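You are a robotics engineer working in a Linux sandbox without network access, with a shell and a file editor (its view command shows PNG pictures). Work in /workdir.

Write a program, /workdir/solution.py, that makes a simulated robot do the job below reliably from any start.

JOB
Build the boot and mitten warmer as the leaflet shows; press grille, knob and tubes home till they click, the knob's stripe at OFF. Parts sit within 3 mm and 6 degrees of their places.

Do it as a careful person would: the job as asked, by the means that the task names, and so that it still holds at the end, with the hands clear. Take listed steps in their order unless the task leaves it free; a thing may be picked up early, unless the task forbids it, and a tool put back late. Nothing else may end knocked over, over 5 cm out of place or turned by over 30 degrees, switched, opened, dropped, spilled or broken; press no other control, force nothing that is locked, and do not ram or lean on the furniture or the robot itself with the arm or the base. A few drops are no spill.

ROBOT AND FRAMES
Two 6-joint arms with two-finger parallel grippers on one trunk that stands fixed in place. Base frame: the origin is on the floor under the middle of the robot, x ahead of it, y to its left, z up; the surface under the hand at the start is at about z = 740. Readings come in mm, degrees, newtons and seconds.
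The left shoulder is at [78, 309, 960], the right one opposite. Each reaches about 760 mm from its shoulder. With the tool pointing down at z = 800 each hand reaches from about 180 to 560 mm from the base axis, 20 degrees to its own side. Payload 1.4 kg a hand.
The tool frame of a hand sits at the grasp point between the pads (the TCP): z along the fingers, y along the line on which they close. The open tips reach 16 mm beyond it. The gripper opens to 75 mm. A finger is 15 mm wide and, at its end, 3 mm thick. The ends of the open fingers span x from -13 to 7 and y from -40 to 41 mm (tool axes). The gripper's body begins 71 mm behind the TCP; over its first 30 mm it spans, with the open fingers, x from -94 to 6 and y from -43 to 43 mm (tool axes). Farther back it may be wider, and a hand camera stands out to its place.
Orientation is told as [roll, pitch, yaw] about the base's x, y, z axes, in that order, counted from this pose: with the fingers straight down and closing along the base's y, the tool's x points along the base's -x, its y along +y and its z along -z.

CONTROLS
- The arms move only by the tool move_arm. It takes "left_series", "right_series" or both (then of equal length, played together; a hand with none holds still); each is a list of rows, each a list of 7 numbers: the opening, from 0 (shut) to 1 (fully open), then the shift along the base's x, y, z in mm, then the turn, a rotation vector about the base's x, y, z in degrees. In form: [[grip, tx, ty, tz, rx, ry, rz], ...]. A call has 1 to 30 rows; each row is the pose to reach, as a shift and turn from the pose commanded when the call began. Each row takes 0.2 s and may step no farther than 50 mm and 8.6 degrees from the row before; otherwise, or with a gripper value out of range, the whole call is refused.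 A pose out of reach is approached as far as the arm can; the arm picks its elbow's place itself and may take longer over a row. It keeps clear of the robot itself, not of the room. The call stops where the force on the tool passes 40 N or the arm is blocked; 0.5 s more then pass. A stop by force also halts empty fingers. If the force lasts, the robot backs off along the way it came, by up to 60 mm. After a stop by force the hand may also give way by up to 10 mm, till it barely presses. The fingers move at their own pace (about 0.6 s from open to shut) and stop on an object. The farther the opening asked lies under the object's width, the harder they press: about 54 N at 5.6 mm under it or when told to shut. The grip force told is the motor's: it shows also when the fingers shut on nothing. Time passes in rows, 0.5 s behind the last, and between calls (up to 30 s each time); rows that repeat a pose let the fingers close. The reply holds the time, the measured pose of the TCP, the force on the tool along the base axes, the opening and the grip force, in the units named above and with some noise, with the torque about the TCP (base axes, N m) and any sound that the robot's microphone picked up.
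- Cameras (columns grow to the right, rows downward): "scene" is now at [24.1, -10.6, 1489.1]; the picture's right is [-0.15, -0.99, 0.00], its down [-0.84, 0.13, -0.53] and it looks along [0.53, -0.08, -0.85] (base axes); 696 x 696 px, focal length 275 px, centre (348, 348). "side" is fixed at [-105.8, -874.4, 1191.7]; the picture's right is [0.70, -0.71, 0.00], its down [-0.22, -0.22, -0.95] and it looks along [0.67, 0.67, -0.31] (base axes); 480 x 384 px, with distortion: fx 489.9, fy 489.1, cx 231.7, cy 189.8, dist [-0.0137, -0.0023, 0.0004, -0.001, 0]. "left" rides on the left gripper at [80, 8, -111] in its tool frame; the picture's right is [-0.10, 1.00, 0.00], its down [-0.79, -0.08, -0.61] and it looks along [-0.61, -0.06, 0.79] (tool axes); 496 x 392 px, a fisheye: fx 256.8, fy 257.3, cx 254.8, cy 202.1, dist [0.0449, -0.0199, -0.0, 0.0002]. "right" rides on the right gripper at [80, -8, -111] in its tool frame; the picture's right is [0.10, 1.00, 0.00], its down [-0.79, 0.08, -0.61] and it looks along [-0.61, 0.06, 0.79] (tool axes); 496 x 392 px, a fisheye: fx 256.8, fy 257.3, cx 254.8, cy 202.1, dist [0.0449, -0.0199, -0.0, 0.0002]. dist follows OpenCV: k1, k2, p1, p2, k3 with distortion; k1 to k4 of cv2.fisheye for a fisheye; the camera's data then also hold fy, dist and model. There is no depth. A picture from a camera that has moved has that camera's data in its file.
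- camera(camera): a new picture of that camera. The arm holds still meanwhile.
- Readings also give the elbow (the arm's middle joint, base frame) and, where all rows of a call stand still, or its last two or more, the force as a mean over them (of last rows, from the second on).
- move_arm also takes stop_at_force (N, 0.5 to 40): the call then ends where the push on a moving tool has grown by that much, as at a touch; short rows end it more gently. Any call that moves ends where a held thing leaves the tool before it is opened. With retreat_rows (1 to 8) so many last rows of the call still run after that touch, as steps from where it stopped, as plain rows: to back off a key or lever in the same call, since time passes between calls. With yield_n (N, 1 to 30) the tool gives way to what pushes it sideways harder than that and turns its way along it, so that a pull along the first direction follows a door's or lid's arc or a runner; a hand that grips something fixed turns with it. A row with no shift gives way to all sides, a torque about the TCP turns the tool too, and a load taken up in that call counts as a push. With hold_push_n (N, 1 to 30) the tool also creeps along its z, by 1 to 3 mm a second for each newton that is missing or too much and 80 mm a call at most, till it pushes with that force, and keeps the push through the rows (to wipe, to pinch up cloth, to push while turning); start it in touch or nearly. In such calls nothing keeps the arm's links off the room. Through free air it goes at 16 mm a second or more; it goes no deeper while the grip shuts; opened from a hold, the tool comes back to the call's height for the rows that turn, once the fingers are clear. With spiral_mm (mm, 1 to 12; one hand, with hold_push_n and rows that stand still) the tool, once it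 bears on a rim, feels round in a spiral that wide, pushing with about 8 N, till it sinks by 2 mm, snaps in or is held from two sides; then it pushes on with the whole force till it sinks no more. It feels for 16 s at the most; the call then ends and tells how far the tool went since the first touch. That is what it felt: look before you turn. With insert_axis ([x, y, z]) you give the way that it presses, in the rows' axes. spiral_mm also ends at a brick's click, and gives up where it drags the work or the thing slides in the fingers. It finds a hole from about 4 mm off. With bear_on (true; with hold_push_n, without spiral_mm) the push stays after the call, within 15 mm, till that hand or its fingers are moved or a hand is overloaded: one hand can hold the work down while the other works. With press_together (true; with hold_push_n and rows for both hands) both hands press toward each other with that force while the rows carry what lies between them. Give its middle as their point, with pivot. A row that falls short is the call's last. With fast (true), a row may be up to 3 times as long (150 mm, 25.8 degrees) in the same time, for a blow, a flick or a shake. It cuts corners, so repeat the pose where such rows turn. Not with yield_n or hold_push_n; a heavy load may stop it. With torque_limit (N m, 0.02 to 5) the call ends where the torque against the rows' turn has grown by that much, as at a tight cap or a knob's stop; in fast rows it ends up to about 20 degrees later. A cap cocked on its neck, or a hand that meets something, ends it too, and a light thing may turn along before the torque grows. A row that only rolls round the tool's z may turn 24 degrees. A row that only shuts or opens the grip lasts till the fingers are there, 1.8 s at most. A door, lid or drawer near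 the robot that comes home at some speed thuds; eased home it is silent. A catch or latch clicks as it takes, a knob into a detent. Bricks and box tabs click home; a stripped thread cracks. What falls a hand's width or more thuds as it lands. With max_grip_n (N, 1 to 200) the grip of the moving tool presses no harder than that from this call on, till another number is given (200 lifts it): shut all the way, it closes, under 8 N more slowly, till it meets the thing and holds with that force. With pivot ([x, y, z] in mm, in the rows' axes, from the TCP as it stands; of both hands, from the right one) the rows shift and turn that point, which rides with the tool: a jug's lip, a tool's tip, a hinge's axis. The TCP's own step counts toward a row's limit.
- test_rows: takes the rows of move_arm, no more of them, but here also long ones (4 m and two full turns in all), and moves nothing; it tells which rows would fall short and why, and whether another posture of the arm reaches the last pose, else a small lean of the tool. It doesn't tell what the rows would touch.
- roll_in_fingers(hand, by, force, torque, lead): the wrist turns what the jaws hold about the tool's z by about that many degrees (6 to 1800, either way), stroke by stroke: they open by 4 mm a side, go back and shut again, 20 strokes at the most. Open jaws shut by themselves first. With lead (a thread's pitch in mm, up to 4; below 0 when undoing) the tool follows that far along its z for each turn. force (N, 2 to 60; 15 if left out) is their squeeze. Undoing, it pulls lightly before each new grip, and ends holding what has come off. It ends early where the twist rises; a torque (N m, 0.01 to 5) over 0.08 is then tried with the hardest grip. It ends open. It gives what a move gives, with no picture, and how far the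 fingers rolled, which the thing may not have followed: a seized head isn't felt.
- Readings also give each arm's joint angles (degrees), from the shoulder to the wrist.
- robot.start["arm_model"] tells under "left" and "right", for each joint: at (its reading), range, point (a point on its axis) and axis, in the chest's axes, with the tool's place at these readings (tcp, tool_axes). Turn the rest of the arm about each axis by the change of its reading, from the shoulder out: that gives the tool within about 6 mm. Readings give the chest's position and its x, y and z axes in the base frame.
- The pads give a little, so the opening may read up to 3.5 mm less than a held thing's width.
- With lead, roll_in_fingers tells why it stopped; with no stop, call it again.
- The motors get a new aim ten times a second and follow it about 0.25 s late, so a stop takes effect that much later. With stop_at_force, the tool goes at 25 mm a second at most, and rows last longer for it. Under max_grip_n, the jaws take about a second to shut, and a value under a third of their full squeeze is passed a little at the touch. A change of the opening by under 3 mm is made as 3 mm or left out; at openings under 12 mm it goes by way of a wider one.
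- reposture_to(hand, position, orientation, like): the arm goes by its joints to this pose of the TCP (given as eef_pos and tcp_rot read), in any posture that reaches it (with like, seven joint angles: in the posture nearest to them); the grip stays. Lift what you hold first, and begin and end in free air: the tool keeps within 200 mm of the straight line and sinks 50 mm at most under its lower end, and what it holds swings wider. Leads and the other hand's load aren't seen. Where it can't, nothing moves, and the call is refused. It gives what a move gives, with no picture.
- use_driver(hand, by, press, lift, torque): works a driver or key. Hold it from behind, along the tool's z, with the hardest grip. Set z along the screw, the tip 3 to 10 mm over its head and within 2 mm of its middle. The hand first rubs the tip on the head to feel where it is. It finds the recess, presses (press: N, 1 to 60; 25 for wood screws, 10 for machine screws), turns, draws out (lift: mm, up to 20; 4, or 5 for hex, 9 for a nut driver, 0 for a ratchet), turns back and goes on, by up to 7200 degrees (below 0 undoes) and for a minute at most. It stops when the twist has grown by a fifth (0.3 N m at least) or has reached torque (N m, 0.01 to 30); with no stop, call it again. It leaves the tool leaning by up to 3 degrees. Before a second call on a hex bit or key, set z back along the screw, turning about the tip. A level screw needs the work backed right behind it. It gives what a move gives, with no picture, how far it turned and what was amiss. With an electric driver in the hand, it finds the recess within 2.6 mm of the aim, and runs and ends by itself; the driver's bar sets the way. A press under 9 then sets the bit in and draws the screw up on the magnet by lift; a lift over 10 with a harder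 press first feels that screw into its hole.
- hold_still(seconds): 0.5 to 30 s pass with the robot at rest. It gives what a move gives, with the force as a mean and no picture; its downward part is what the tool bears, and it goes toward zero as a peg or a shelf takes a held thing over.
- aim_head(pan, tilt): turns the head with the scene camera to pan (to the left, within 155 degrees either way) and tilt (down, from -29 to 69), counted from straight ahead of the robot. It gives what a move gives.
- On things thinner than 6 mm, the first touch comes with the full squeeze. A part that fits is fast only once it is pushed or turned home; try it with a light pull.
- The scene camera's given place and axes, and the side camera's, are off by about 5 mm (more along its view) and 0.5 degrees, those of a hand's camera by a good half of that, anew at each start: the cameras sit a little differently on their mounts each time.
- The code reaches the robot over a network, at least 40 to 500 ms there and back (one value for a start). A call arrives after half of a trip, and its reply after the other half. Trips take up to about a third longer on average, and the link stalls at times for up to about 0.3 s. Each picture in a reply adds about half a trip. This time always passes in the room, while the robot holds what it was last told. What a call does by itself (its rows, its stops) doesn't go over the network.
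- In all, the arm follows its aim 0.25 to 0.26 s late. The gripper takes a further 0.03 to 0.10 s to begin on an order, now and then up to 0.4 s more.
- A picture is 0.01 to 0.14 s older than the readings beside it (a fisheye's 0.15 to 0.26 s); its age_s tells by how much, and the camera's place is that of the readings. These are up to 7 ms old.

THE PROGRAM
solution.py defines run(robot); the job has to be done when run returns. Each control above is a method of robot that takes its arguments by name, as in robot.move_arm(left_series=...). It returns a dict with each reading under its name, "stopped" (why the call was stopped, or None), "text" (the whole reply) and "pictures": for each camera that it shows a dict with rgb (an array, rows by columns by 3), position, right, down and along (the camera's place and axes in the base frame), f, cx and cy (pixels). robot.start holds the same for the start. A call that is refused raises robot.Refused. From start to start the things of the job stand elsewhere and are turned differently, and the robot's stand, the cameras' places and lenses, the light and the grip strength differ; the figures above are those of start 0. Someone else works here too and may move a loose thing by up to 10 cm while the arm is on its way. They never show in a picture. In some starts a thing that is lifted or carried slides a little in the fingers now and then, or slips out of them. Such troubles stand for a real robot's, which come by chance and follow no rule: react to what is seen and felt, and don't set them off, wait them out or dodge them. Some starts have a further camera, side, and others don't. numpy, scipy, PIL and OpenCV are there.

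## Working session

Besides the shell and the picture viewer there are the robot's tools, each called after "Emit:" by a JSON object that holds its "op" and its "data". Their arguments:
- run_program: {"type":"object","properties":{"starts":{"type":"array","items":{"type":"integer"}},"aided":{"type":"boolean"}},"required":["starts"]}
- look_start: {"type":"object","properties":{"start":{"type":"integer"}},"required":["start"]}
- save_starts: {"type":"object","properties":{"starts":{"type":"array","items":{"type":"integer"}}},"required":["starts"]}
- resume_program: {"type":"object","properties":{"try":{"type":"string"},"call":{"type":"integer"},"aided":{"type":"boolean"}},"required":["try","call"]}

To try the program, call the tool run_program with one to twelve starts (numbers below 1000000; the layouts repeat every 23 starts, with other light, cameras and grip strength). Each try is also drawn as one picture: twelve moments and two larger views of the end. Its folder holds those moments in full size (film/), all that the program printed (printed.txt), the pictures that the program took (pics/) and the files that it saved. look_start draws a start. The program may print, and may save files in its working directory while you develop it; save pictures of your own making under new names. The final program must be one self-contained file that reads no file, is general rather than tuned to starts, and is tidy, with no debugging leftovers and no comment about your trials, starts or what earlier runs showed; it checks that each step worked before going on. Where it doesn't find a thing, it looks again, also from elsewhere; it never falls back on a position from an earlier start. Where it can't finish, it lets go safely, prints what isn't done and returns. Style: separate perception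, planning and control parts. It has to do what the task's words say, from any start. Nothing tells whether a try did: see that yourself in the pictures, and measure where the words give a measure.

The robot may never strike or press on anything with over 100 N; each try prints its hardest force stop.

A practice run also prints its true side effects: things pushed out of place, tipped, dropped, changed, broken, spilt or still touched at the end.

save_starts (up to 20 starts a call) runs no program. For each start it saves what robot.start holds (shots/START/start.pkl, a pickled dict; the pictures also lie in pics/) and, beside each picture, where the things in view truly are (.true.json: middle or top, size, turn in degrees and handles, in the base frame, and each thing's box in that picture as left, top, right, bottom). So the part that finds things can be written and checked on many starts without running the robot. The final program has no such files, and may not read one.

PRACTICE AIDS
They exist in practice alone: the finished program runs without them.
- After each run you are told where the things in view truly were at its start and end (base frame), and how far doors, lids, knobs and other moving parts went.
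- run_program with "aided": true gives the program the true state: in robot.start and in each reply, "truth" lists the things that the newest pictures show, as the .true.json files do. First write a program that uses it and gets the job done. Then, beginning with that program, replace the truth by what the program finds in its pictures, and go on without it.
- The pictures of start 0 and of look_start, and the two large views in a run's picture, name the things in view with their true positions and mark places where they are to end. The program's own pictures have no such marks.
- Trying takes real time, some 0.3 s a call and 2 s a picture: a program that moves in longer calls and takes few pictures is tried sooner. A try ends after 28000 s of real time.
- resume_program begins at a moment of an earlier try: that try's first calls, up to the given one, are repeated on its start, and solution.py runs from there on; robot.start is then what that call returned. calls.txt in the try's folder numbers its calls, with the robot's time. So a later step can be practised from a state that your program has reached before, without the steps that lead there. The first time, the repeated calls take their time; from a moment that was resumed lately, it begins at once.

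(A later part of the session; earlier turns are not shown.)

```bash
cd /workdir; cat src/f_perception.py src/h_control.py
```

```text
# ======================================================================================
# Perception: keeping the world model up to date
# ======================================================================================

BRIGHT_INSIDE = np.ones(3)


def area_around(point, reach):
    return np.array([point[:2] - reach, point[:2] + reach]).clip(*WORK_AREA)


def read_stripe(view, pose):
    """The knob's pose turned so that its x axis runs along the stripe; None if none is seen."""
    angles = np.arange(0, 360, 2) * DEG
    angle, radius = grid(angles, np.arange(5.0, 13.5))
    points = apply(pose, np.c_[radius * np.cos(angle), radius * np.sin(angle),
                               np.full(len(angle), KNOB.length / 2)])
    colours = view.sample(view.rgb, view.pixels(points))
    paleness = colours[:, 1:].mean(1) * view.sees(points)
    profile = paleness.reshape(len(angles), -1).mean(1)
    usual = np.median(profile)
    if profile.max() < 1.25 * usual + 10:
        return None
    near = np.abs(wrap(angles - angles[profile.argmax()])) < 40 * DEG
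    weights = (profile - usual - 0.3 * (profile.max() - usual)).clip(0) * near
    return pose @ turn(2, np.angle(weights @ np.exp(1j * angles)))


class Perception:
    GOOD_MATCH = 0.4

    def __init__(self, robot, arms, world, calibration):
        self.robot, self.arms, self.world, self.calibration = robot, arms, world, calibration
        self.table_colours = {name: [] for name in ("scene", *MIRROR)}
        self.finger_looks = dict.fromkeys(MIRROR, 0)

    # ---- taking pictures ----

    def look(self, name):
        """A new view from a camera, calibrated on the base where that shows in it."""
        picture = self.robot.camera(camera=name)["pictures"][name]
        if name == "scene":
            told = shift(picture["position"])
            axes = np.array([picture["right"], picture["down"], picture["along"]]).T
            told[:3, :3] = Rotation.from_matrix(axes).as_matrix()
            camera = partial(self.calibration.scene_camera, told)
        else:
            arm = self.arms[name]
            self.calibration.note_posture(name, arm.q)
            camera = partial(self.calibration.hand_camera, name, arm.q, arm.play)
        view = View(picture, camera())
        if name in MIRROR and self.finger_looks[name] < 3:
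            self.calibrate_on_fingers(view, camera, self.arms[name])
        self.hide_arms(view, name)
        colours = self.table_colours[name]
        seen = view.table_colour(self.world.solids())
        if seen is not None:
            colours.append(seen)
        view.balance(np.median(colours, 0) if colours else TABLE_RGB)
        view.shows_base = self.calibrate_on_base(view, camera, name)
        return view

    def hide_arms(self, view, name):
        for side, arm in self.arms.items():
            if side == name:
                Fingers(arm.width).hide(view, arm.tool())
            else:
                centres, radii = self.calibration.link_balls(side, arm.q)
                view.hide_balls(centres, radii + 15)
                centres, radii = hand_balls(side, arm.width)
                view.hide_balls(apply(arm.tool(), centres), radii + 12)

    def calibrate_on_fingers(self, view, camera, arm):
        def appears(x):
            tool = self.calibration.tool(arm.side, arm.q, arm.play, x)
            return view.pose @ inverse(camera(x)) @ tool

        fit = fit_pose([view], Fingers(arm.width), arm.tool(), variances(5, 0.6),
                       reaches=(9, 6, 4, 2, 2), contrast=-BRIGHT_INSIDE)
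        if fit.support > 0.6:
            self.calibration.observe(appears, fit.pose, fit.covariance + variances(0.3, 0.2))
            self.finger_looks[arm.side] += 1
            view.pose = camera()

    def calibrate_on_base(self, view, camera, name):
        """Corrects the calibration by how the base appears; tells whether it was seen."""
        def appears(x):
            return view.pose @ inverse(camera(x)) @ self.calibration.base(x)

        def fit_base():
            start = self.world.base.pose
            doubt = self.calibration.uncertainty(appears)
            rough = np.trace(doubt[3:, 3:]) > (1.5 * DEG) ** 2 and name in MIRROR
            if rough:
                start = self.turned_to_fit(view, start, origin(self.arms[name].tool()))
            return fit_pose([view], BASE, start, 9 * doubt + variances(3, 0.5),
                            self.world.solids([self.world.base]), (7, 5, 3, 2, 2), BRIGHT_INSIDE)

        fit = None
        if self.world.base.pose is not None:
            points = BASE.outline(self.world.base.pose, view.eye)[0]
            steepness = unit(view.eye - origin(self.world.base.pose))[2]
            if view.sees(points, self.world.solids([self.world.base])).mean() < 0.2 or steepness < 0.2:
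                return False
            fit = fit_base()
        if fit is None or fit.support < 0.5:
            if not self.find_base(view):
                return False
            fit = fit_base()
            if fit.support < 0.5:
                return False
        self.calibration.observe(appears, fit.pose, fit.covariance + variances(0.1, 0.03))
        self.world.place_base(self.calibration.base())
        view.pose = camera()
        return True

    @staticmethod
    def turned_to_fit(view, pose, pivot):
        """The base's pose, turned about the hand until its outline lies on the white plate."""
        light = cv2.GaussianBlur(view.rgb.min(2), (0, 0), 2)
        for span, step in ((7.5, 1.5), (1.5, 0.5)):
            angles = np.arange(-span, span + 0.1, step) * DEG
            turns = twist(np.stack(grid(0, 0, 0, angles, angles, angles), -1))
            poses = shift(pivot) @ turns @ shift(-pivot) @ pose
            outwards = 3 * np.cross(BASE.directions, UP)
            inner, outer = (view.pixels(apply(poses, (BASE.points + way)[::3]))
                            for way in (-outwards, outwards))
            free = (1 - view.sample(view.hidden, inner)) * (1 - view.sample(view.hidden, outer))
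            steps = np.clip(view.sample(light, inner) - view.sample(light, outer), -40, 40)
            pose = poses[(steps * free).sum(1).argmax()]
        return pose

    def find_base(self, view):
        last = self.world.base.pose
        area = WORK_AREA if last is None else area_around(origin(last), 130)
        score, pose = search(view, BASE, BASE.stances(), self.world.spots(area, 8), view.hidden, 8)
        if score < self.GOOD_MATCH:
            return False
        fit = fit_pose([view], BASE, pose, variances((10, 10, 0), (0, 0, 5)),
                       reaches=(8, 5, 3, 2, 2), contrast=BRIGHT_INSIDE)
        if fit.support < 0.45:
            return False
        self.calibration.move_base(shift(*origin(fit.pose)[:2], BASE.top)
                                   @ turn(2, heading_of(fit.pose)))
        if last is not None:
            self.calibration.doubt_base(15, 3)
        self.world.place_base(self.calibration.base())
        return True

    # ---- loose things ----

    def find_table(self, view):
        spots = np.stack(np.meshgrid(*(np.arange(a, b, 5) for a, b in WORK_AREA.T), TABLE_HEIGHT), -1)
        wood = view.sample(view.likeness("table") * (1 - view.hidden), view.pixels(spots[:, :, 0]))
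        wood = cv2.morphologyEx(np.uint8(wood > 0.6), cv2.MORPH_OPEN, np.ones((7, 7)))
        _, labels, stats, _ = cv2.connectedComponentsWithStats(wood)
        large = 1 + np.flatnonzero(stats[1:, cv2.CC_STAT_AREA] > 1000)
        points = np.float32(spots[np.isin(labels, large)][:, 0, :2])
        if len(points):
            self.world.table_edge = cv2.approxPolyDP(cv2.convexHull(points), 6, True)[:, 0]

    def claimed(self, view, thing):
        """An image that marks what is hidden or is known to show something else."""
        blocked = view.hidden.copy()
        for other in self.world.known([thing]):
            if other.shape not in (TUBE_BOARD, NOZZLE_RACK) or isinstance(thing.shape, Block):
                for hull in other.shape.hulls:
                    view.cover(blocked, apply(other.pose, hull if len(hull) > 8 else filled(hull)), 1)
        return blocked

    def refit(self, views, thing, pose, loose=1.0):
        """Fits a thing's outline, given the ways in which it can lie."""
        shape = thing.shape
        if shape is LEAFLET:
            prior = variances((15, 15, 1), (0, 1, 4))
        elif isinstance(shape, Block):
            prior = variances((6, 6, 0.5), (0, 0, 4))
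        elif np.abs(pose[2, 2]) > 0.9:
            prior = variances((6, 6, 1.5 * loose), (0.3, 0.3, 0))
        else:
            prior = variances((6, 6, 4 * loose), (4 * loose, 4 * loose, 6))
            along = np.r_[0, 0, 0, pose[:3, 2]]
            kept = np.eye(6) - np.outer(along, along)
            prior = kept @ prior @ kept
        others = self.world.solids([thing])
        size = views[0].pixel_size(origin(pose))
        reaches = (3, 2, 2) if size > 1.8 else (7, 5, 3, 2, 2)
        return fit_pose(views, shape, pose, prior, others, reaches)

    def is_there(self, view, thing):
        """Whether a thing still is where it is believed to be; None if the view cannot tell."""
        shifts = np.stack(grid(np.arange(-8, 9, 2.0), np.arange(-8, 9, 2.0), 0), -1)
        if view.sees(origin(thing.pose)[None] + thing.shape.seeds).mean() < 0.5:
            return None
        scores, shown = match(view, thing.shape, thing.pose, shifts, self.claimed(view, thing), 1)
        if shown[len(shown) // 2] < 0.6:
            return True if scores.max() > self.GOOD_MATCH else None
        return scores.max() > 0.25

    def find(self, view, thing, area):
        """Searches an area for a thing, standing or lying; tells whether it was found."""
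        shape = thing.shape
        if not isinstance(shape, Kind):
            stances, step = shape.stances(), 8
        elif shape in TUBES:
            stances, step = shape.lying(np.arange(0, 180, 7.5) * DEG, TABLE_HEIGHT + 4), 4
        else:
            stances, step = shape.standing()[None], 2.5
        score, pose = search(view, shape, stances, self.world.spots(area, step, 8),
                             self.claimed(view, thing), step)
        if score < (0.25 if isinstance(shape, Block) else self.GOOD_MATCH):
            return False
        thing.pose = self.refit([view], thing, pose, 0.3).pose
        if shape is KNOB:
            turned = read_stripe(view, thing.pose)
            thing.pose = thing.pose if turned is None else turned
        return True

    def take_stock(self, view, within=np.inf):
        """Checks the loose things that a view shows, and searches it for those that are gone."""
        order = (LEAFLET, IMPELLER, KNOB, MITTEN, BOOT, GRILLE, SHORT_TUBE, LONG_TUBE, CARTRIDGE,
                 NOZZLE_RACK, TUBE_BOARD)
        things = sorted(self.world.fixtures + self.world.loose(), key=lambda t: order.index(t.shape))
        areas = {}
        for thing in things:
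            if thing.pose is None:
                if within == np.inf:
                    areas[thing] = WORK_AREA
            elif np.linalg.norm(origin(thing.pose) - view.eye) < within:
                if self.is_there(view, thing) is False:
                    areas[thing] = area_around(origin(thing.pose), 130)
                    thing.pose = None
        for thing, area in areas.items():
            self.find(view, thing, area)
        self.tell_boards_apart(view)

    def tell_boards_apart(self, view):
        """The two boards look alike from afar; the tubes' one is the one nearer to them."""
        boards = [thing for thing in self.world.fixtures if thing.shape is not LEAFLET]
        tubes = [origin(part.pose) for part in self.world.loose()
                 if part.shape in TUBES and part.pose is not None]
        if len(tubes) == 4 and all(board.pose is not None for board in boards):
            boards.sort(key=lambda board: np.linalg.norm(origin(board.pose) - np.mean(tubes, 0)))
            for board, shape in zip(boards, (TUBE_BOARD, NOZZLE_RACK)):
                if board.shape is not shape:
                    board.pose, board.shape = shift(0, 0, shape.top - board.shape.top) @ board.pose, shape
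                    board.pose = self.refit([view], board, board.pose).pose

    def measure(self, views, part):
        """Measures a loose part's pose from close by; tells whether that worked."""
        fit = self.refit(views, part, part.pose)
        if fit.support < 0.45 or fit.visible < 0.3:
            return False
        part.pose = fit.pose
        if part.shape is KNOB:
            part.pose = read_stripe(views[-1], fit.pose)
            if part.pose is None:
                part.pose = fit.pose
                return False
        return True

    # ---- parts in the hand and on the base ----

    def measure_held(self, view, part, tool, grasp):
        """The tool's pose in the frame of the part that it holds; None if the part is not seen."""
        pose = tool @ inverse(grasp)
        prior = carried_over(variances((3, 0.6, 3), (0.7, 4, 0.7)), tool @ shift(PINCH), origin(pose))
        fit = fit_pose([view], part.shape, pose, prior, reaches=(9, 6, 4, 2, 2))
        if fit.support < 0.5:
            return None
        pose = read_stripe(view, fit.pose) if part.shape is KNOB else fit.pose
        return inverse(fit.pose if pose is None else pose) @ tool

    def measure_seated(self, view, part):
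        """Fits a built-in part that may lean a little or stand too high."""
        foot = part.pose @ shift(0, 0, -part.shape.length / 2)
        prior = carried_over(variances((0.5, 0.5, 2), (1, 1, 0)), foot, origin(part.pose))
        return fit_pose([view], part.shape, part.pose, prior, self.world.solids([part]), (6, 4, 2, 2))


# ======================================================================================
# Control of one arm
# ======================================================================================

class Blocked(Exception):
    """An arm could not make a move."""


class Arm:
    """Moves one hand.  Poses are true ones, except for `command`, which is as the motors see it."""

    ROWS_A_CALL = 30

    def __init__(self, robot, side, calibration):
        self.robot, self.side, self.calibration = robot, side, calibration
        self.q, self.play = None, np.zeros(6)
        self.read(robot.start)
        self.command = self.q.copy()
        self.opening = self.width
        self.heard = []

    def read(self, reply):
        pose = shift(reply[self.side + "_eef_pos"])
        pose[:3, :3] = Rotation.from_euler("xyz", reply[self.side + "_tcp_rot"], True).as_matrix()
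        q = solve_joints(self.side, pose @ POINTING_DOWN)
        if self.q is not None:
            self.play = np.clip(self.play + (q - self.q) / (0.15 * DEG), -1, 1)
        self.q, self.width = q, reply[self.side + "_width"]
        self.force = np.array(reply[self.side + "_force"])

    def tool(self):
        return self.calibration.tool(self.side, self.q, self.play)

    def joints_for(self, pose):
        return self.calibration.joints(self.side, pose, self.play)

    def send(self, postures, opening=None, **options):
        """Commands some postures, one a row, with an opening for all or one for each."""
        postures = np.clip(postures, JOINT_LOW - [0, 0, 0.05, 0, 0, 0], JOINT_HIGH)
        openings = np.broadcast_to(self.opening if opening is None else opening, len(postures))
        rows = []
        last = self.command
        for q, width in zip(postures, openings):
            step = difference(forward(self.side, last), forward(self.side, q))
            count = int(max(np.linalg.norm(step[:3]) / 47, np.linalg.norm(step[3:]) / (8.2 * DEG))) + 1
            rows += [(part, width) for part in np.linspace(last, q, count + 1)[1:]]
            last = q
        for k in range(0, len(rows), self.ROWS_A_CALL):
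            q, width = (np.array(column) for column in zip(*rows[k:k + self.ROWS_A_CALL]))
            steps = difference(forward(self.side, self.command), forward(self.side, q))
            series = np.c_[np.clip(width / FULL_OPENING, 0, 1), steps[:, :3], steps[:, 3:] / DEG]
            reply = self.robot.move_arm(**{self.side + "_series": series.tolist()}, **options)
            self.command, self.opening = q[-1], width[-1]
            self.read(reply)
            self.heard += [word for word in ("click", "thud") if word in reply["text"]]
            if reply["stopped"]:
                self.command = self.q.copy()
                raise Blocked(reply["stopped"])

    def follow(self, postures, gaps, opening=None):
        """Goes along a planned way, the slower the nearer it comes to things."""
        tools = forward(self.side, postures)
        steps = difference(tools[:-1], tools[1:])
        far = np.linalg.norm(steps[:, :3], axis=1)
        turned = np.linalg.norm(steps[:, 3:], axis=1)
        pace = np.clip(0.9 * np.minimum(gaps[:-1], gaps[1:]), 12, 45)
        time = np.r_[0, np.cumsum(np.maximum(far / pace, turned / (pace / 45 * 8 * DEG)) + 1e-6)]
        moments = np.linspace(0, time[-1], int(time[-1]) + 2)[1:]
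        self.send(np.stack([np.interp(moments, time, joint) for joint in postures.T], -1), opening)

    def line(self, pose, pace, start=None):
        """Postures that lead straight to a pose, `pace` mm a row."""
        start = self.tool() if start is None else start
        step = difference(start, pose)
        count = int(max(np.linalg.norm(step[:3]), 200 * np.linalg.norm(step[3:])) / pace) + 1
        return self.joints_for(between(start, pose, np.arange(1, count + 1) / count))

    def glide(self, pose, pace=10.0, opening=None):
        """Goes straight to a pose, keeping the lead that the command has over the joints."""
        self.send(self.line(pose, pace) + self.lead(), opening)

    def lead(self):
        return np.clip(self.command - self.q, -0.8 * DEG, 0.8 * DEG)

    def settle(self, pose, tolerance, point=PINCH, tries=4):
        """Corrects for the joints' friction until a point of the tool is near its place."""
        def miss():
            return np.linalg.norm(apply(pose, [point]) - apply(self.tool(), [point]))

        for _ in range(tries):
            if miss() < tolerance:
                break
            self.send([self.command + 0.8 * (self.joints_for(pose) - self.q)])
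        return miss()

    def set_opening(self, opening):
        self.send([self.command], opening)

    def pushing(self, force, point):
        """By how much the command must lead the joints for the hand to exert a force at a point."""
        return joint_torques(self.side, self.q, np.asarray(force, float), point) / STIFFNESS
```

```bash
cd /workdir; cat src/g_planning.py src/i_job.py
```

```text
# ======================================================================================
# Planning: how to take a part, where to put it down, and the way there
# ======================================================================================

PARKED = np.array([-55, 0, 92, 78, 90, 0]) * DEG
ARM_ROOM = 25.0         # kept around an arm on its way


def opening_for(kind, seated=False):
    """The opening with which the fingers pass a part."""
    return min(kind.width + (12 if seated else 18), FULL_OPENING)


def rising(tool):
    """The way up from a grasp that leads along the pads."""
    closing = tool[..., :3, 1]
    return unit(UP - closing * closing[..., 2:])


def risen(tool, by):
    return shift(by * rising(tool)) @ tool


@dataclass(eq=False)
class Stop:
    """A pose at which a part rests, and what it costs to have a hand on it there."""
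    pose: np.ndarray
    seat: Seat = None
    costs: np.ndarray = None        # by hand and grasp
    frames: np.ndarray = None       # the best of the poses that look the same, by hand and grasp
    checked: bool = False           # against the things around it


@dataclass
class Move:
    """One hand takes a part, seen as lying at `start`, to `goal`."""
    side: str
    grasp: np.ndarray               # the tool's pose in the part's frame
    start: np.ndarray
    goal: np.ndarray
    seat: Seat


class Planner:
    LOOK_RISE = 30.0                # how far over a part the hand stops to look at it
    SEAT_RISE = 7.0                 # how far over the rim of its seat a part is aimed
    RELAY_COST = 2.5

    def __init__(self, world, calibration):
        self.world, self.calibration = world, calibration
        self.random = np.random.default_rng(0)
        self.grasp_sets = {}

    # ---- grasps ----

    def grasps(self, kind):
        """Tool poses in a part's frame at which the hand fits on it, with their own costs."""
        if kind not in self.grasp_sets:
            tilts = np.arange(-90, 91, 6) if kind in TUBES else np.arange(-40, 91, 5)
            spins = np.arange(0, 360, 7.5) if kind is KNOB else [0]
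            tilt, hold, spin = grid(tilts[tilts < 61] if kind is KNOB else tilts, kind.holds, spins)
            grasps = shift(0, 0, hold) @ tool_pose(spin * DEG, tilt * DEG) @ shift(-PINCH)
            gaps = np.min([self.hand_gaps(side, grasps, opening_for(kind), kind.solids(np.eye(4)), 0)
                           for side in MIRROR], 0)
            costs = 4 / (gaps.clip(0) + 1) + (0 if kind in TUBES else 0.08 * (hold - hold.min()))
            self.grasp_sets[kind] = grasps[gaps > 2], costs[gaps > 2]
        return self.grasp_sets[kind]

    @staticmethod
    def alike(kind):
        """The turns of a part that leave it looking the same."""
        spins = turn(2, np.arange(0, 1 if kind is KNOB else 360, 7.5) * DEG)
        return np.concatenate([spins, turn(0, np.pi) @ spins]) if kind in TUBES else spins

    @staticmethod
    def hand_gaps(side, tools, opening, solids, growth=0.04):
        """Clearances of the hand, whose parts count as larger the farther back they are."""
        centres, radii = hand_balls(side, opening)
        radii = radii + np.clip(-growth * centres[:, 2], 0, 4)
        return clearance(apply(tools, centres), radii, solids, 20.0)

    def rate(self, side, part, tools, seat, checked=True):
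        """The cost of having the hand at each of some poses on a part; inf where it cannot."""
        costs = np.full(len(tools), np.inf)
        rise = seat.depth + self.SEAT_RISE if seat else self.LOOK_RISE
        lean, roll = np.pi - lean_of(tools), np.abs(tools[:, 2, 1])
        k = np.flatnonzero((lean < 78 * DEG) & (roll < 0.52))
        k = k[joint_margin(solve_joints(side, tools[k])) > -8]
        q = self.calibration.joints(side, tools[k])
        margin = joint_margin(q)
        k, q, margin = k[margin > 1], q[margin > 1], margin[margin > 1]
        margin = np.minimum(margin, joint_margin(self.calibration.joints(side, risen(tools[k], rise))))
        k, q, margin = k[margin > 1], q[margin > 1], margin[margin > 1]
        gaps = np.clip(apply(tools[k], [(7, 0, 16), (-7, 0, 16), (100, 0, -110)])[..., 2].min(1)
                       - TABLE_HEIGHT - 25 * roll[k], None, 20)
        if checked and len(k):
            solids = [TABLE] + self.world.solids([part])
            opening = opening_for(part.shape, seat is not None)
            gaps = clearance(*self.calibration.link_balls(side, q), solids + TRUNK) - 10
            for height in (seat.recess if seat else 0, rise):
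                free = gaps > 1.5
                gaps[free] = np.minimum(gaps[free], self.hand_gaps(
                    side, risen(tools[k[free]], height), opening, solids))
        leaning = ((lean[k] - 10 * DEG) / (45 * DEG)) ** 2 * (1.0 if seat else 0.3)
        costs[k] = np.where(gaps > 1.5, 10 / gaps.clip(1) + 4 / margin + leaning + 4 * roll[k] ** 2,
                            np.inf)
        return costs

    def assess(self, part, stop, checked):
        grasps, own = self.grasps(part.shape)
        frames = stop.pose @ self.alike(part.shape)
        tools = (frames[:, None] @ grasps).reshape(-1, 4, 4)
        costs = np.array([self.rate(side, part, tools, stop.seat, checked) for side in MIRROR])
        costs = costs.reshape(2, len(frames), len(grasps))
        stop.costs, stop.frames, stop.checked = costs.min(1) + own / 2, frames[costs.argmin(1)], checked
        return stop

    # ---- sequences of moves ----

    def relay_stops(self, part):
        """Free places on the table where a part can be put down and taken anew."""
        kind = part.shape
        reach = kind.length / 2 if kind in TUBES else kind.radius
        spots = self.world.spots(np.array([[280, -400], [640, 440]]), 20, reach + 35)
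        spots[:, 2] = TABLE_HEIGHT + 8
        x, y = spots[:, :2].T
        room = clearance(spots[:, None], reach, self.world.solids([part]), 70.0)
        chosen = []
        for k in np.argsort(-room + 0.05 * np.hypot(x - 380, y)):
            if room[k] > 18 and all(np.linalg.norm(spots[k] - spots[j]) > 95 for j in chosen):
                chosen.append(k)
        if kind in TUBES:
            stances = kind.lying(np.arange(0, 180, 30) * DEG)
        else:
            stances = kind.standing() @ turn(2, np.arange(0, 360 if kind is KNOB else 1, 45) * DEG)
        return [Stop(shift(x[k], y[k], 0) @ stance) for k in chosen for stance in stances]

    def cheapest_chain(self, first, relays, ends):
        """The cheapest list of stops from the first to an end, over two relays at most."""
        def step(a, b):
            return (a.costs + b.costs).min()

        chains = [(0.0, [first])]
        best = (np.inf, None)
        for _ in range(3):
            for (cost, chain), end in itertools.product(chains, ends):
                best = min(best, (cost + step(chain[-1], end), chain + [end]), key=lambda c: c[0])
            chains = [min(((cost + step(chain[-1], relay) + self.RELAY_COST, chain + [relay])
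                           for cost, chain in chains), key=lambda c: c[0], default=(np.inf, None))
                      for relay in relays]
            chains = sorted((c for c in chains if c[0] < best[0]), key=lambda c: c[0])[:40]
        return best

    def next_move(self, part, seats, with_relays=True):
        """The cost of the best way to get a part into one of some seats, and its first move."""
        first = self.assess(part, Stop(part.pose), True)
        if not np.isfinite(first.costs).any():
            return np.inf, None
        ends = [self.assess(part, Stop(self.world.goal(seat), seat), True) for seat in seats]
        cost, chain = self.cheapest_chain(first, [], ends)
        least = first.costs.min() + min(end.costs.min() for end in ends)
        if with_relays and cost > least + self.RELAY_COST + 3:
            relays = [self.assess(part, stop, False) for stop in self.relay_stops(part)]
            while True:
                cost, chain = self.cheapest_chain(first, relays, ends)
                unchecked = [stop for stop in chain or () if not stop.checked]
                if not unchecked:
                    break
                self.assess(part, unchecked[0], True)
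        if chain is None:
            return np.inf, None
        best = np.unravel_index((first.costs + chain[1].costs).argmin(), first.costs.shape)
        return cost, Move(list(MIRROR)[best[0]], self.grasps(part.shape)[0][best[1]],
                          first.frames[best], chain[1].frames[best], chain[1].seat)

    # ---- ways through the air ----

    def arm_gaps(self, side, q, opening, load):
        """Clearances of a whole arm in several postures; the load is a part and its grasp."""
        centres, radii = hand_balls(side, opening)
        solids = [TABLE] + TRUNK + self.world.solids([load[0]] if load else [])
        if load:
            inner, sizes = load[0].shape.balls()
            centres, radii = np.r_[centres, apply(inverse(load[1]), inner)], np.r_[radii, sizes]
        hand = apply(self.calibration.tool(side, q), centres)
        return np.minimum(clearance(hand, radii, solids, 70.0),
                          clearance(*self.calibration.link_balls(side, q), solids, 70.0))

    @staticmethod
    def travel_of(q0, q1):
        """Roughly how far, in mm, the hand gets between postures."""
        return np.linalg.norm((q1 - q0) * [550, 450, 400, 280, 220, 130], axis=-1)

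    def postures_along(self, q0, q1):
        return np.linspace(q0, q1, int(self.travel_of(q0, q1) / 10) + 2)

    def route(self, side, start, goal, opening, load=None, room=ARM_ROOM):
        """Postures along a free way between two, and the clearance at each; or None."""
        ends = np.array([start, goal])
        end_gaps = self.arm_gaps(side, ends, opening, load)

        def is_free(q0, q1):
            q = self.postures_along(q0, q1)
            needed = (end_gaps - 1.5 + 0.12 * self.travel_of(q[:, None], ends)).min(1)
            return (self.arm_gaps(side, q, opening, load) > np.minimum(needed, room)).all()

        corners = [start, goal] if is_free(start, goal) else self.explore(start, goal, is_free)
        if corners is None:
            return self.route(side, start, goal, opening, load, room / 2) if room > 8 else None
        q = np.concatenate([self.postures_along(a, b) for a, b in zip(corners, corners[1:])])
        return q, self.arm_gaps(side, q, opening, load)

    def explore(self, start, goal, is_free):
        """Grows random trees from both postures until they meet; returns the way's corners."""
        trees = [[[start]], [[goal]]]
        for attempt in range(300):
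            mine, other = trees[attempt % 2], trees[1 - attempt % 2]
            aim = mine[0][0] + self.random.uniform(0, 0.6) * (other[0][0] - mine[0][0])
            aim = aim + self.random.normal([0, -22, 3, 10, 0, 0], [15, 15, 18, 18, 15, 20]) * DEG
            aim = np.clip(aim, JOINT_LOW + 5 * DEG, JOINT_HIGH - 5 * DEG)
            branch = min(mine, key=lambda way: self.travel_of(way[-1], aim))
            share = min(1, self.random.uniform(40, 250) / self.travel_of(branch[-1], aim))
            new = branch[-1] + share * (aim - branch[-1])
            if is_free(branch[-1], new):
                mine.append(branch + [new])
                meeting = min(other, key=lambda way: self.travel_of(way[-1], new))
                if is_free(new, meeting[-1]):
                    way = mine[-1] + meeting[::-1]
                    return self.shortened(way[::-1] if attempt % 2 else way, is_free)
        return None

    @staticmethod
    def shortened(way, is_free):
        corners, k = [way[0]], 0
        while k < len(way) - 1:
            k = next(j for j in range(len(way) - 1, k, -1) if j == k + 1 or is_free(way[k], way[j]))
            corners.append(way[k])
        return corners

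    # ---- places to look from ----

    def viewpoints(self, side, target, distances, room):
        """Free postures from which the hand's camera has a point in the open half of its view."""
        heading, tilt, roll, distance = grid(np.arange(-100, 101, 20), np.arange(-5, 51, 11),
                                             [-20, 0, 20], distances)
        sight = nominal_camera(side) @ turn(0, 14 * DEG) @ shift(0, 0, distance)
        tools = turn(2, heading * DEG) @ turn(0, roll * DEG) @ tool_pose(0, tilt * DEG)
        tools = shift(target - origin(tools @ sight)) @ tools
        q = self.calibration.joints(side, tools)
        q = q[joint_margin(q) > 5]
        return q[self.arm_gaps(side, q, FULL_OPENING, None) > room] if len(q) else q


# ======================================================================================
# The job
# ======================================================================================

class Setback(Exception):
    """A step did not work, and can be tried again."""


class Builder:
    def __init__(self, robot):
        self.steps = leaflet_steps()
        self.world = World(self.steps)
        self.calibration = Calibration()
        self.arms = {side: Arm(robot, side, self.calibration) for side in MIRROR}
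        self.eyes = Perception(robot, self.arms, self.world, self.calibration)
        self.planner = Planner(self.world, self.calibration)

    # ---- getting about ----

    def travel(self, arm, goal, opening=None, load=None):
        """Takes an arm to a posture, the other one being out of the way."""
        other = self.arms[OTHER[arm.side]]
        if goal is not PARKED:
            self.park(other)
        width = arm.width if opening is None else max(opening, arm.width)
        way = self.planner.route(arm.side, arm.q, goal, width, load)
        if way is None:
            raise Setback("no free way for the arm")
        arm.follow(*way, opening)

    def park(self, arm):
        if np.abs(arm.q - PARKED).max() > 5 * DEG:
            self.travel(arm, PARKED)

    def survey(self):
        for arm in self.arms.values():
            self.park(arm)
        view = self.eyes.look("scene")
        self.eyes.find_table(view)
        self.eyes.take_stock(view)

    def calibrate(self, arm):
        """Looks at the base from the postures in which the arm is least well known."""
        side = arm.side
        centre = origin(self.world.base.pose)
        postures = self.planner.viewpoints(side, centre, (250, 330), 55)

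        def doubt(q):
            covariance = self.calibration.uncertainty(partial(self.calibration.tool, side, q, 0))
            return np.trace(covariance[:3, :3]) + 200 ** 2 * np.trace(covariance[3:, 3:])

        middle = np.median(postures, 0)
        posture = min(postures, key=lambda q: self.planner.travel_of(q, middle))
        for _ in range(5):
            self.travel(arm, posture, FULL_OPENING)
            self.eyes.look(side)
            posture = max(postures, key=doubt)

    # ---- taking a part ----

    def pick(self, part, move):
        arm = self.arms[move.side]
        opening = opening_for(part.shape)
        part.pose = move.start
        self.travel(arm, arm.joints_for(risen(part.pose @ move.grasp, Planner.LOOK_RISE)), opening)
        view = self.eyes.look(arm.side)
        self.eyes.take_stock(view, 330)
        if part.pose is None or not self.eyes.measure([view], part):
            raise Setback("the part is not where it was")
        tool = part.pose @ move.grasp
        arm.glide(risen(tool, 15))
        arm.settle(risen(tool, 15), 1.5)
        arm.glide(tool, 5)
        arm.settle(tool, 1.0)
        grasp = inverse(part.pose) @ arm.tool()
        arm.set_opening(0)
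        part.held = True
        centred = inverse(grasp)
        centred = shift(0, -centred[1, 3], 0) @ centred
        arm.glide(risen(arm.tool(), Planner.LOOK_RISE), 8)
        return inverse(centred)
```

```bash
cd /workdir; cat dev/harness.py dev/exp1.py dev/util.py dev/sheet.py dev/crop.py; cat /tmp/p.py; ls runs; ls runs/009_start21 | head -60
```

```text
# ---------------- development harness ----------------
import pickle,time,sys,traceback
np.set_printoptions(precision=1,suppress=True,linewidth=220)
class Spy:
    def __init__(s,robot):
        s.robot=robot;s.start=robot.start;s.Refused=robot.Refused;s.n=0;s.f=open('calls.pkl','wb');pickle.dump(('start',{},robot.start),s.f);s.clock=0;s.last=robot.start
    def __getattr__(s,name):
        def call(**kw):
            r=getattr(s.robot,name)(**kw);s.n+=1;pickle.dump((name,kw,r),s.f);s.f.flush()
            if 'clock' in r: s.clock=r['clock'];s.last=r
            if name=='move_arm' and (r['stopped'] or 'sound' in r['text'].lower() or 'click' in r['text'] or 'thud' in r['text']):
                print('   TEXT',s.n,r['stopped'],[l for l in r['text'].split('\n') if not l.startswith(('left_','right_','chest','head','clock'))])
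            return r
        return call
FITS=[]
_fit=fit_pose
def fit_pose(views,shape,start,prior,*a,**k):
    f=_fit(views,shape,start,prior,*a,**k)
    FITS.append((views[-1],shape,start,f,views[-1].pose.copy()));return f
def flush(spy,tag):
    by={}
    for v,*rest in FITS: by.setdefault(id(v),(v,[]))[1].append(rest)
    for j,(v,l) in enumerate(by.values()):
        im=cv2.resize((255*(np.clip(v.rgb,0,255)/255.)**.75).astype(np.uint8)[:,:,::-1],None,fx=2,fy=2,interpolation=cv2.INTER_CUBIC);keep=v.pose
        for shape,st,f,pose in l:
            v.pose=pose
            for T,col in ((st,(0,0,255)),(f.pose,(0,255,0))):
                for u in v.pixels(shape.outline(T,v.eye)[0]):
                    if abs(u).max()<3000: cv2.circle(im,tuple(int(x) for x in np.round((u+.5)*2-.5)),0,col,-1)
            print(f"   fit {getattr(shape,'name',type(shape).__name__)} sup {f.support:.2f} vis {f.visible:.2f} moved",difference(st,f.pose)*[1,1,1,57.3,57.3,57.3])
        v.pose=keep
        cv2.imwrite(f'v{spy.n:03d}_{j}_{tag}.jpg',im if v.fisheye is None else im[::-1,::-1],[1,90])
    FITS.clear()
def show(T): return f"{origin(T)} lean {lean_of(T)/DEG:.1f} hd {heading_of(T)/DEG:.0f}"
def save(b,spy):
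    r=[a.robot for a in b.arms.values()]
    for o in (*b.arms.values(),b.eyes): o.robot=None
    state=dict(cal=b.calibration.__dict__,arms={s:{k:v for k,v in a.__dict__.items() if k!='calibration'} for s,a in b.arms.items()},colours=b.eyes.table_colours,fl=b.eyes.finger_looks,edge=b.world.table_edge)
    seats=[s for st in b.steps for s in st]
    state['things']=[(t.pose,seats.index(t.seat) if t.seat else None,t.shape is TUBE_BOARD) for t in [b.world.base]+b.world.fixtures+b.world.parts]
    pickle.dump(state,open(f'state{spy.n}.pkl','wb'))
    for o in (*b.arms.values(),b.eyes): o.robot=spy
def load(b,spy,f):
    st=pickle.load(open(f,'rb'));b.calibration.__dict__.update(st['cal'])
    for s,a in b.arms.items(): a.__dict__.update(st['arms'][s]);a.robot=spy
    b.eyes.table_colours=st['colours'];b.eyes.finger_looks=st['fl'];b.world.table_edge=st['edge'];seats=[s for x in b.steps for s in x]
    for t,(pose,seat,board) in zip([b.world.base]+b.world.fixtures+b.world.parts,st['things']):
        t.pose=pose;t.seat=None if seat is None else seats[seat]
        if t.shape in (TUBE_BOARD,NOZZLE_RACK): t.shape=TUBE_BOARD if board else NOZZLE_RACK

def insert(b,spy,arm,part,move,grasp):
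    seat=move.seat;kind=part.shape;foot=shift(0,0,-kind.length/2)
    goal=move.goal;spin=inverse(b.world.goal(seat))@goal
    def G(): return b.world.goal(seat)@spin
    def at(h): return shift(0,0,seat.depth+h)@G()@grasp
    def rep(tag):
        P=arm.tool()@inverse(grasp);d=difference(shift(0,0,seat.depth)@G()@foot,P@foot)
        print(f'  {tag} n{spy.n} t{spy.clock:.0f} foot',d[:3],'rot',d[3:]/DEG,'F',arm.force,'w',arm.width,'lead',(arm.command-arm.q)/DEG);return d
    b.travel(arm,arm.joints_for(at(12)),None,(part,grasp))
    for h in (4,2.5):
        v=b.eyes.look(arm.side)
        g=b.eyes.measure_held(v,part,arm.tool(),grasp)
        if seat.on:
            c=b.world.part_in(seat.on);part.pose=arm.tool()@inverse(g if g is not None else grasp);f=b.eyes.measure_seated(v,c)
            if f.support>.5: c.pose=f.pose
        flush(spy,'held')
        if g is None: print('NOT SEEN IN HAND')
        else:
            print('  in hand change',difference(inverse(grasp),inverse(g))*[1,1,1,57.3,57.3,57.3]);grasp=g
        rep('looked')
        pt=origin(inverse(grasp)@foot)
        arm.glide(at(h),4);rep('glided');arm.settle(at(h),.5,pt,5);rep('settled')
    lead=arm.lead();h=2.5;last=at(h)
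    def down(to,pace=1.5):
        nonlocal h,last
        arm.send(arm.line(at(to),pace,last)+lead);h=to;last=at(to);return rep(f'down {to:.1f}')
    d=down(-3);d=down(-7)
    if d[2]>-2.2:
        q0=arm.q.copy();pt=origin(arm.tool()@inverse(grasp)@foot);T0=arm.tool()
        aim=shift(-d[0],-d[1],0)@T0
        for rad in (2,3.5,5,6.5,8,10):
            for half in (0,1):
                a=(np.arange(1,6)/5+half)*np.pi
                arm.send(arm.joints_for(shift(rad*np.cos(a),rad*np.sin(a),0*a)@aim)+arm.pushing([0,0,-3.5],pt));d=rep(f'spiral {rad}')
                if d[2]<-2.5: break
            if d[2]<-2.5: break
        if d[2]>-2.5: print('NOT IN');arm.glide(at(10));return False
        last=arm.tool();lead=0*lead;h=d[2]
    while h>-seat.depth-3:
        d=down(h-5,2.5)
        if d[2]>h+7: break
    arm.heard.clear()
    for F in ((3,6,9,12,16,20,25,30) if seat.clicks else (3,6,10)):
        pt=origin(arm.tool()@inverse(grasp)@foot);T=shift(0,0,d[2]+seat.depth)@G()@grasp
        arm.send(np.linspace(arm.command,arm.joints_for(T)+arm.pushing([0,0,-F],pt),4)[1:]);d=rep(f'press {F}')
        if arm.heard: break
    arm.send(np.linspace(arm.command,arm.q,4)[1:]);d=rep('eased')
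    arm.set_opening(opening_for(kind,True));rep('opened')
    part.held=False;part.seat=seat;part.pose=G()
    arm.glide(risen(arm.tool(),seat.depth+12),6)
    v=b.eyes.look(arm.side);f=b.eyes.measure_seated(v,part);flush(spy,'seated')
    return True
def putdown(b,spy,arm,part,move,grasp):
    b.travel(arm,arm.joints_for(risen(move.goal@grasp,25)),None,(part,grasp))
    v=b.eyes.look(arm.side);g=b.eyes.measure_held(v,part,arm.tool(),grasp);flush(spy,'relay')
    if g is not None: grasp=g
    T=move.goal@grasp;arm.glide(risen(T,4),6);arm.settle(risen(T,3),1);arm.glide(risen(T,-2),2)
    part.pose=arm.tool()@inverse(grasp);print('  put down',show(part.pose));part.pose=move.goal
    arm.set_opening(opening_for(part.shape));part.held=False;arm.glide(risen(T,30),8)
def run(robot):
    spy=Spy(robot);b=Builder(spy);t0=time.time()
    b.survey();flush(spy,'survey')
    for t in b.world.known(): print(getattr(t.shape,'name',t.shape.colour),show(t.pose))
    for arm in b.arms.values():
        b.calibrate(arm);flush(spy,'cal')
        for k in Calibration.ARM_ERRORS: print(k,b.calibration.error((arm.side,k))*(np.array([1,1,1,57.3,57.3,57.3]) if k in('mount','tool','camera','wander') else 57.3))
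    for step in b.steps:
        seats=list(step);fails=0
        while seats and fails<3:
            save(b,spy)
            parts=[p for p in b.world.loose(seats[0].kind) if p.pose is not None]
            if not parts: print('none');break
            (c,m),p=min(((b.planner.next_move(p,seats),p) for p in parts),key=lambda x:x[0][0])
            if m is None: print('no plan',p.shape.name);break
            print(f'== n{spy.n} t{spy.clock:.0f} real {time.time()-t0:.0f}',p.shape.name,m.side,'cost',round(c,1),'lean',180-lean_of(m.start@m.grasp)/DEG,180-lean_of(m.goal@m.grasp)/DEG,'pinch',origin(m.grasp@shift(PINCH)),m.seat and m.seat.spot)
            arm=b.arms[m.side]
            try:
                g=b.pick(p,m);flush(spy,'pick');print('  width',arm.width,'part',show(p.pose))
                if abs(arm.width-p.shape.width)>6: print('BAD GRIP');return
                if m.seat:
                    if not insert(b,spy,arm,p,m,g): return
                    seats.remove(m.seat)
                else: putdown(b,spy,arm,p,m,g)
            except Setback as e:
                flush(spy,'setback');print('SETBACK',e);fails+=1
                if p.held: return
                b.survey();flush(spy,'survey')
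        if seats and step[0].kind in TUBES: break
    print('real',time.time()-t0)
import sys,os,pickle,json,glob,time
sys.path.insert(0,'/workdir/dev')
from core import *
np.set_printoptions(precision=2,suppress=True,linewidth=220)
def truth(i):
    th={}
    for f in glob.glob(f'/workdir/shots/{i}/pics/*.true.json'):
        for t in json.load(open(f))['things']: th[(t['name'],tuple(t['centre']))]=t
    return list(th.values())
def tpose(t):
    T=shift(t['centre'])@turn(2,t['yaw']*DEG)
    return T@turn(0,t["tilt"]*DEG) if t['tilt'] else T
def told(c):
    T=shift(c['position']);T[:3,:3]=Rotation.from_matrix(np.array([c['right'],c['down'],c['along']]).T).as_matrix();return T
def rq(r,side): return np.radians(np.array(r[side+'_joint angles'])[[0,1,3,4,5,6]])
def start(i): return pickle.load(open(f'/workdir/shots/{i}/start.pkl','rb'))
def oldlog(f):
    log=pickle.load(open(f,'rb'));last=None;out=[];prev=None
    for kind,side,p,R,r in log:
        if kind in('move','start'): prev=last;last=r
        else: out.append((side,r['pictures'][side],last,prev))
    return out
def canvas(view,S=2,gamma=.75):
    im=(255*(np.clip(view.rgb,0,255)/255.)**gamma).astype(np.uint8)[:,:,::-1].copy()
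    return cv2.resize(im,None,fx=S,fy=S,interpolation=cv2.INTER_CUBIC)
def dots(im,view,P,col,S=2,r=0):
    for u in view.pixels(P):
        if abs(u).max()<3000: cv2.circle(im,tuple(int(v) for v in np.round((u+.5)*S-.5)),r,col,-1)
def tile(ims,cols,out):
    h=max(i.shape[0] for i in ims);w=max(i.shape[1] for i in ims)
    S=np.zeros((h*((len(ims)+cols-1)//cols),w*cols,3),np.uint8)
    for k,i in enumerate(ims): S[k//cols*h:k//cols*h+i.shape[0],k%cols*w:k%cols*w+i.shape[1]]=i
    cv2.imwrite(out,S)
SH={'fan impeller':IMPELLER,'fan grille':GRILLE,'timer knob':KNOB,'charcoal cartridge':CARTRIDGE,'short air tube':SHORT_TUBE,'long air tube':LONG_TUBE,'mitten nozzle':MITTEN,'boot nozzle':BOOT,'blower base':BASE,'tube board':TUBE_BOARD,'nozzle rack':NOZZLE_RACK}
def tshape(t):
    s=SH[t['name']];T=tpose(t)
    if isinstance(s,Block): T[2,3]=s.top
    return s,T
import sys,cv2,numpy as np
# usage: sheet.py out cols scale files...
out,cols,sc=sys.argv[1],int(sys.argv[2]),float(sys.argv[3])
ims=[]
for f in sys.argv[4:]:
    im=cv2.imread(f)
    if im is None: continue
    if '_left' in f or '_right' in f: im=im[::-1,::-1]
    im=cv2.resize(im,None,fx=sc,fy=sc,interpolation=cv2.INTER_CUBIC if sc>1 else cv2.INTER_AREA)
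    cv2.putText(im,f.split('/')[-1][:-4],(5,18),0,0.55,(0,255,255),1);ims.append(im)
h=max(i.shape[0] for i in ims);w=max(i.shape[1] for i in ims)
S=np.zeros((h*((len(ims)+cols-1)//cols),w*cols,3),np.uint8)
for k,i in enumerate(ims): S[k//cols*h:k//cols*h+i.shape[0],k%cols*w:k%cols*w+i.shape[1]]=i
cv2.imwrite(out,S)
import sys,cv2,numpy as np
# usage: crop.py out cols size (file cx cy half)...   coordinates in the upright picture
out,cols,size=sys.argv[1],int(sys.argv[2]),int(sys.argv[3]);a=sys.argv[4:];ims=[]
for k in range(0,len(a),4):
    f=a[k];cx,cy,h=map(int,a[k+1:k+4]);im=cv2.imread(f)
    if '_left' in f or '_right' in f: im=im[::-1,::-1]
    im=cv2.copyMakeBorder(im,h,h,h,h,0)[cy:cy+2*h,cx:cx+2*h]
    ims.append(cv2.resize(im,(size,size),interpolation=cv2.INTER_CUBIC))
while len(ims)%cols: ims.append(ims[0]*0)
cv2.imwrite(out,np.vstack([np.hstack(ims[i:i+cols]) for i in range(0,len(ims),cols)]))
import sys; sys.path.insert(0,'/workdir/dev')
from util import *
def make(i):
    steps=leaflet_steps();w=World(steps);cal=Calibration()
    for t in truth(i):
        s,T=tshape(t)
        th=[x for x in [w.base]+w.fixtures+w.parts if x.shape is s and x.pose is None][0];th.pose=T
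    return steps,w,cal
def desc(T): return f"{180-lean_of(T)/DEG:.0f}"
if __name__=='__main__':
  print(forward('left',PARKED)[:3],forward('right',PARKED)[:3,3])
  for i in map(int,sys.argv[1:]):
    steps,w,cal=make(i);P=Planner(w,cal);t0=time.time();line=[]
    for step in steps:
        seats=list(step)
        while seats:
            parts=w.loose(seats[0].kind)
            if not parts or parts[0].pose is None: line.append('MISSING');break
            (c,m),p=min(((P.next_move(p,seats),p) for p in parts if p.pose is not None),key=lambda x:x[0][0])
            s=p.shape.name[:3]+':';n=0
            while m is not None and n<4:
                s+=f"{m.side[0].upper()}{desc(m.start@m.grasp)}>{desc(m.goal@m.grasp)} ";p.pose=m.goal;n+=1
                if m.seat: break
                c2,m=P.next_move(p,seats)
            if m is None or not m.seat: s+='FAIL';st=seats[0];p.pose=w.goal(st)
            else: st=m.seat
            p.seat=st;seats.remove(st);line.append(s+f"({c:.0f})")
    print(i,f'{time.time()-t0:.0f}s',' '.join(line),flush=True)
003_start21
004_start21
004_start8
005_start21
006_start21
007_start21
008_start21
009_start21
009_start4
calls.pkl
calls.txt
film
film.png
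pics
printed.txt
solution.py
state24.pkl
v003_0_survey.jpg
v013_0_cal.jpg
v013_1_cal.jpg
v013_2_cal.jpg
v013_3_cal.jpg
v013_4_cal.jpg
v024_0_cal.jpg
v024_1_cal.jpg
v024_2_cal.jpg
v024_3_cal.jpg
v024_4_cal.jpg
v036_0_pick.jpg
v038_0_held.jpg
v044_0_held.jpg
```

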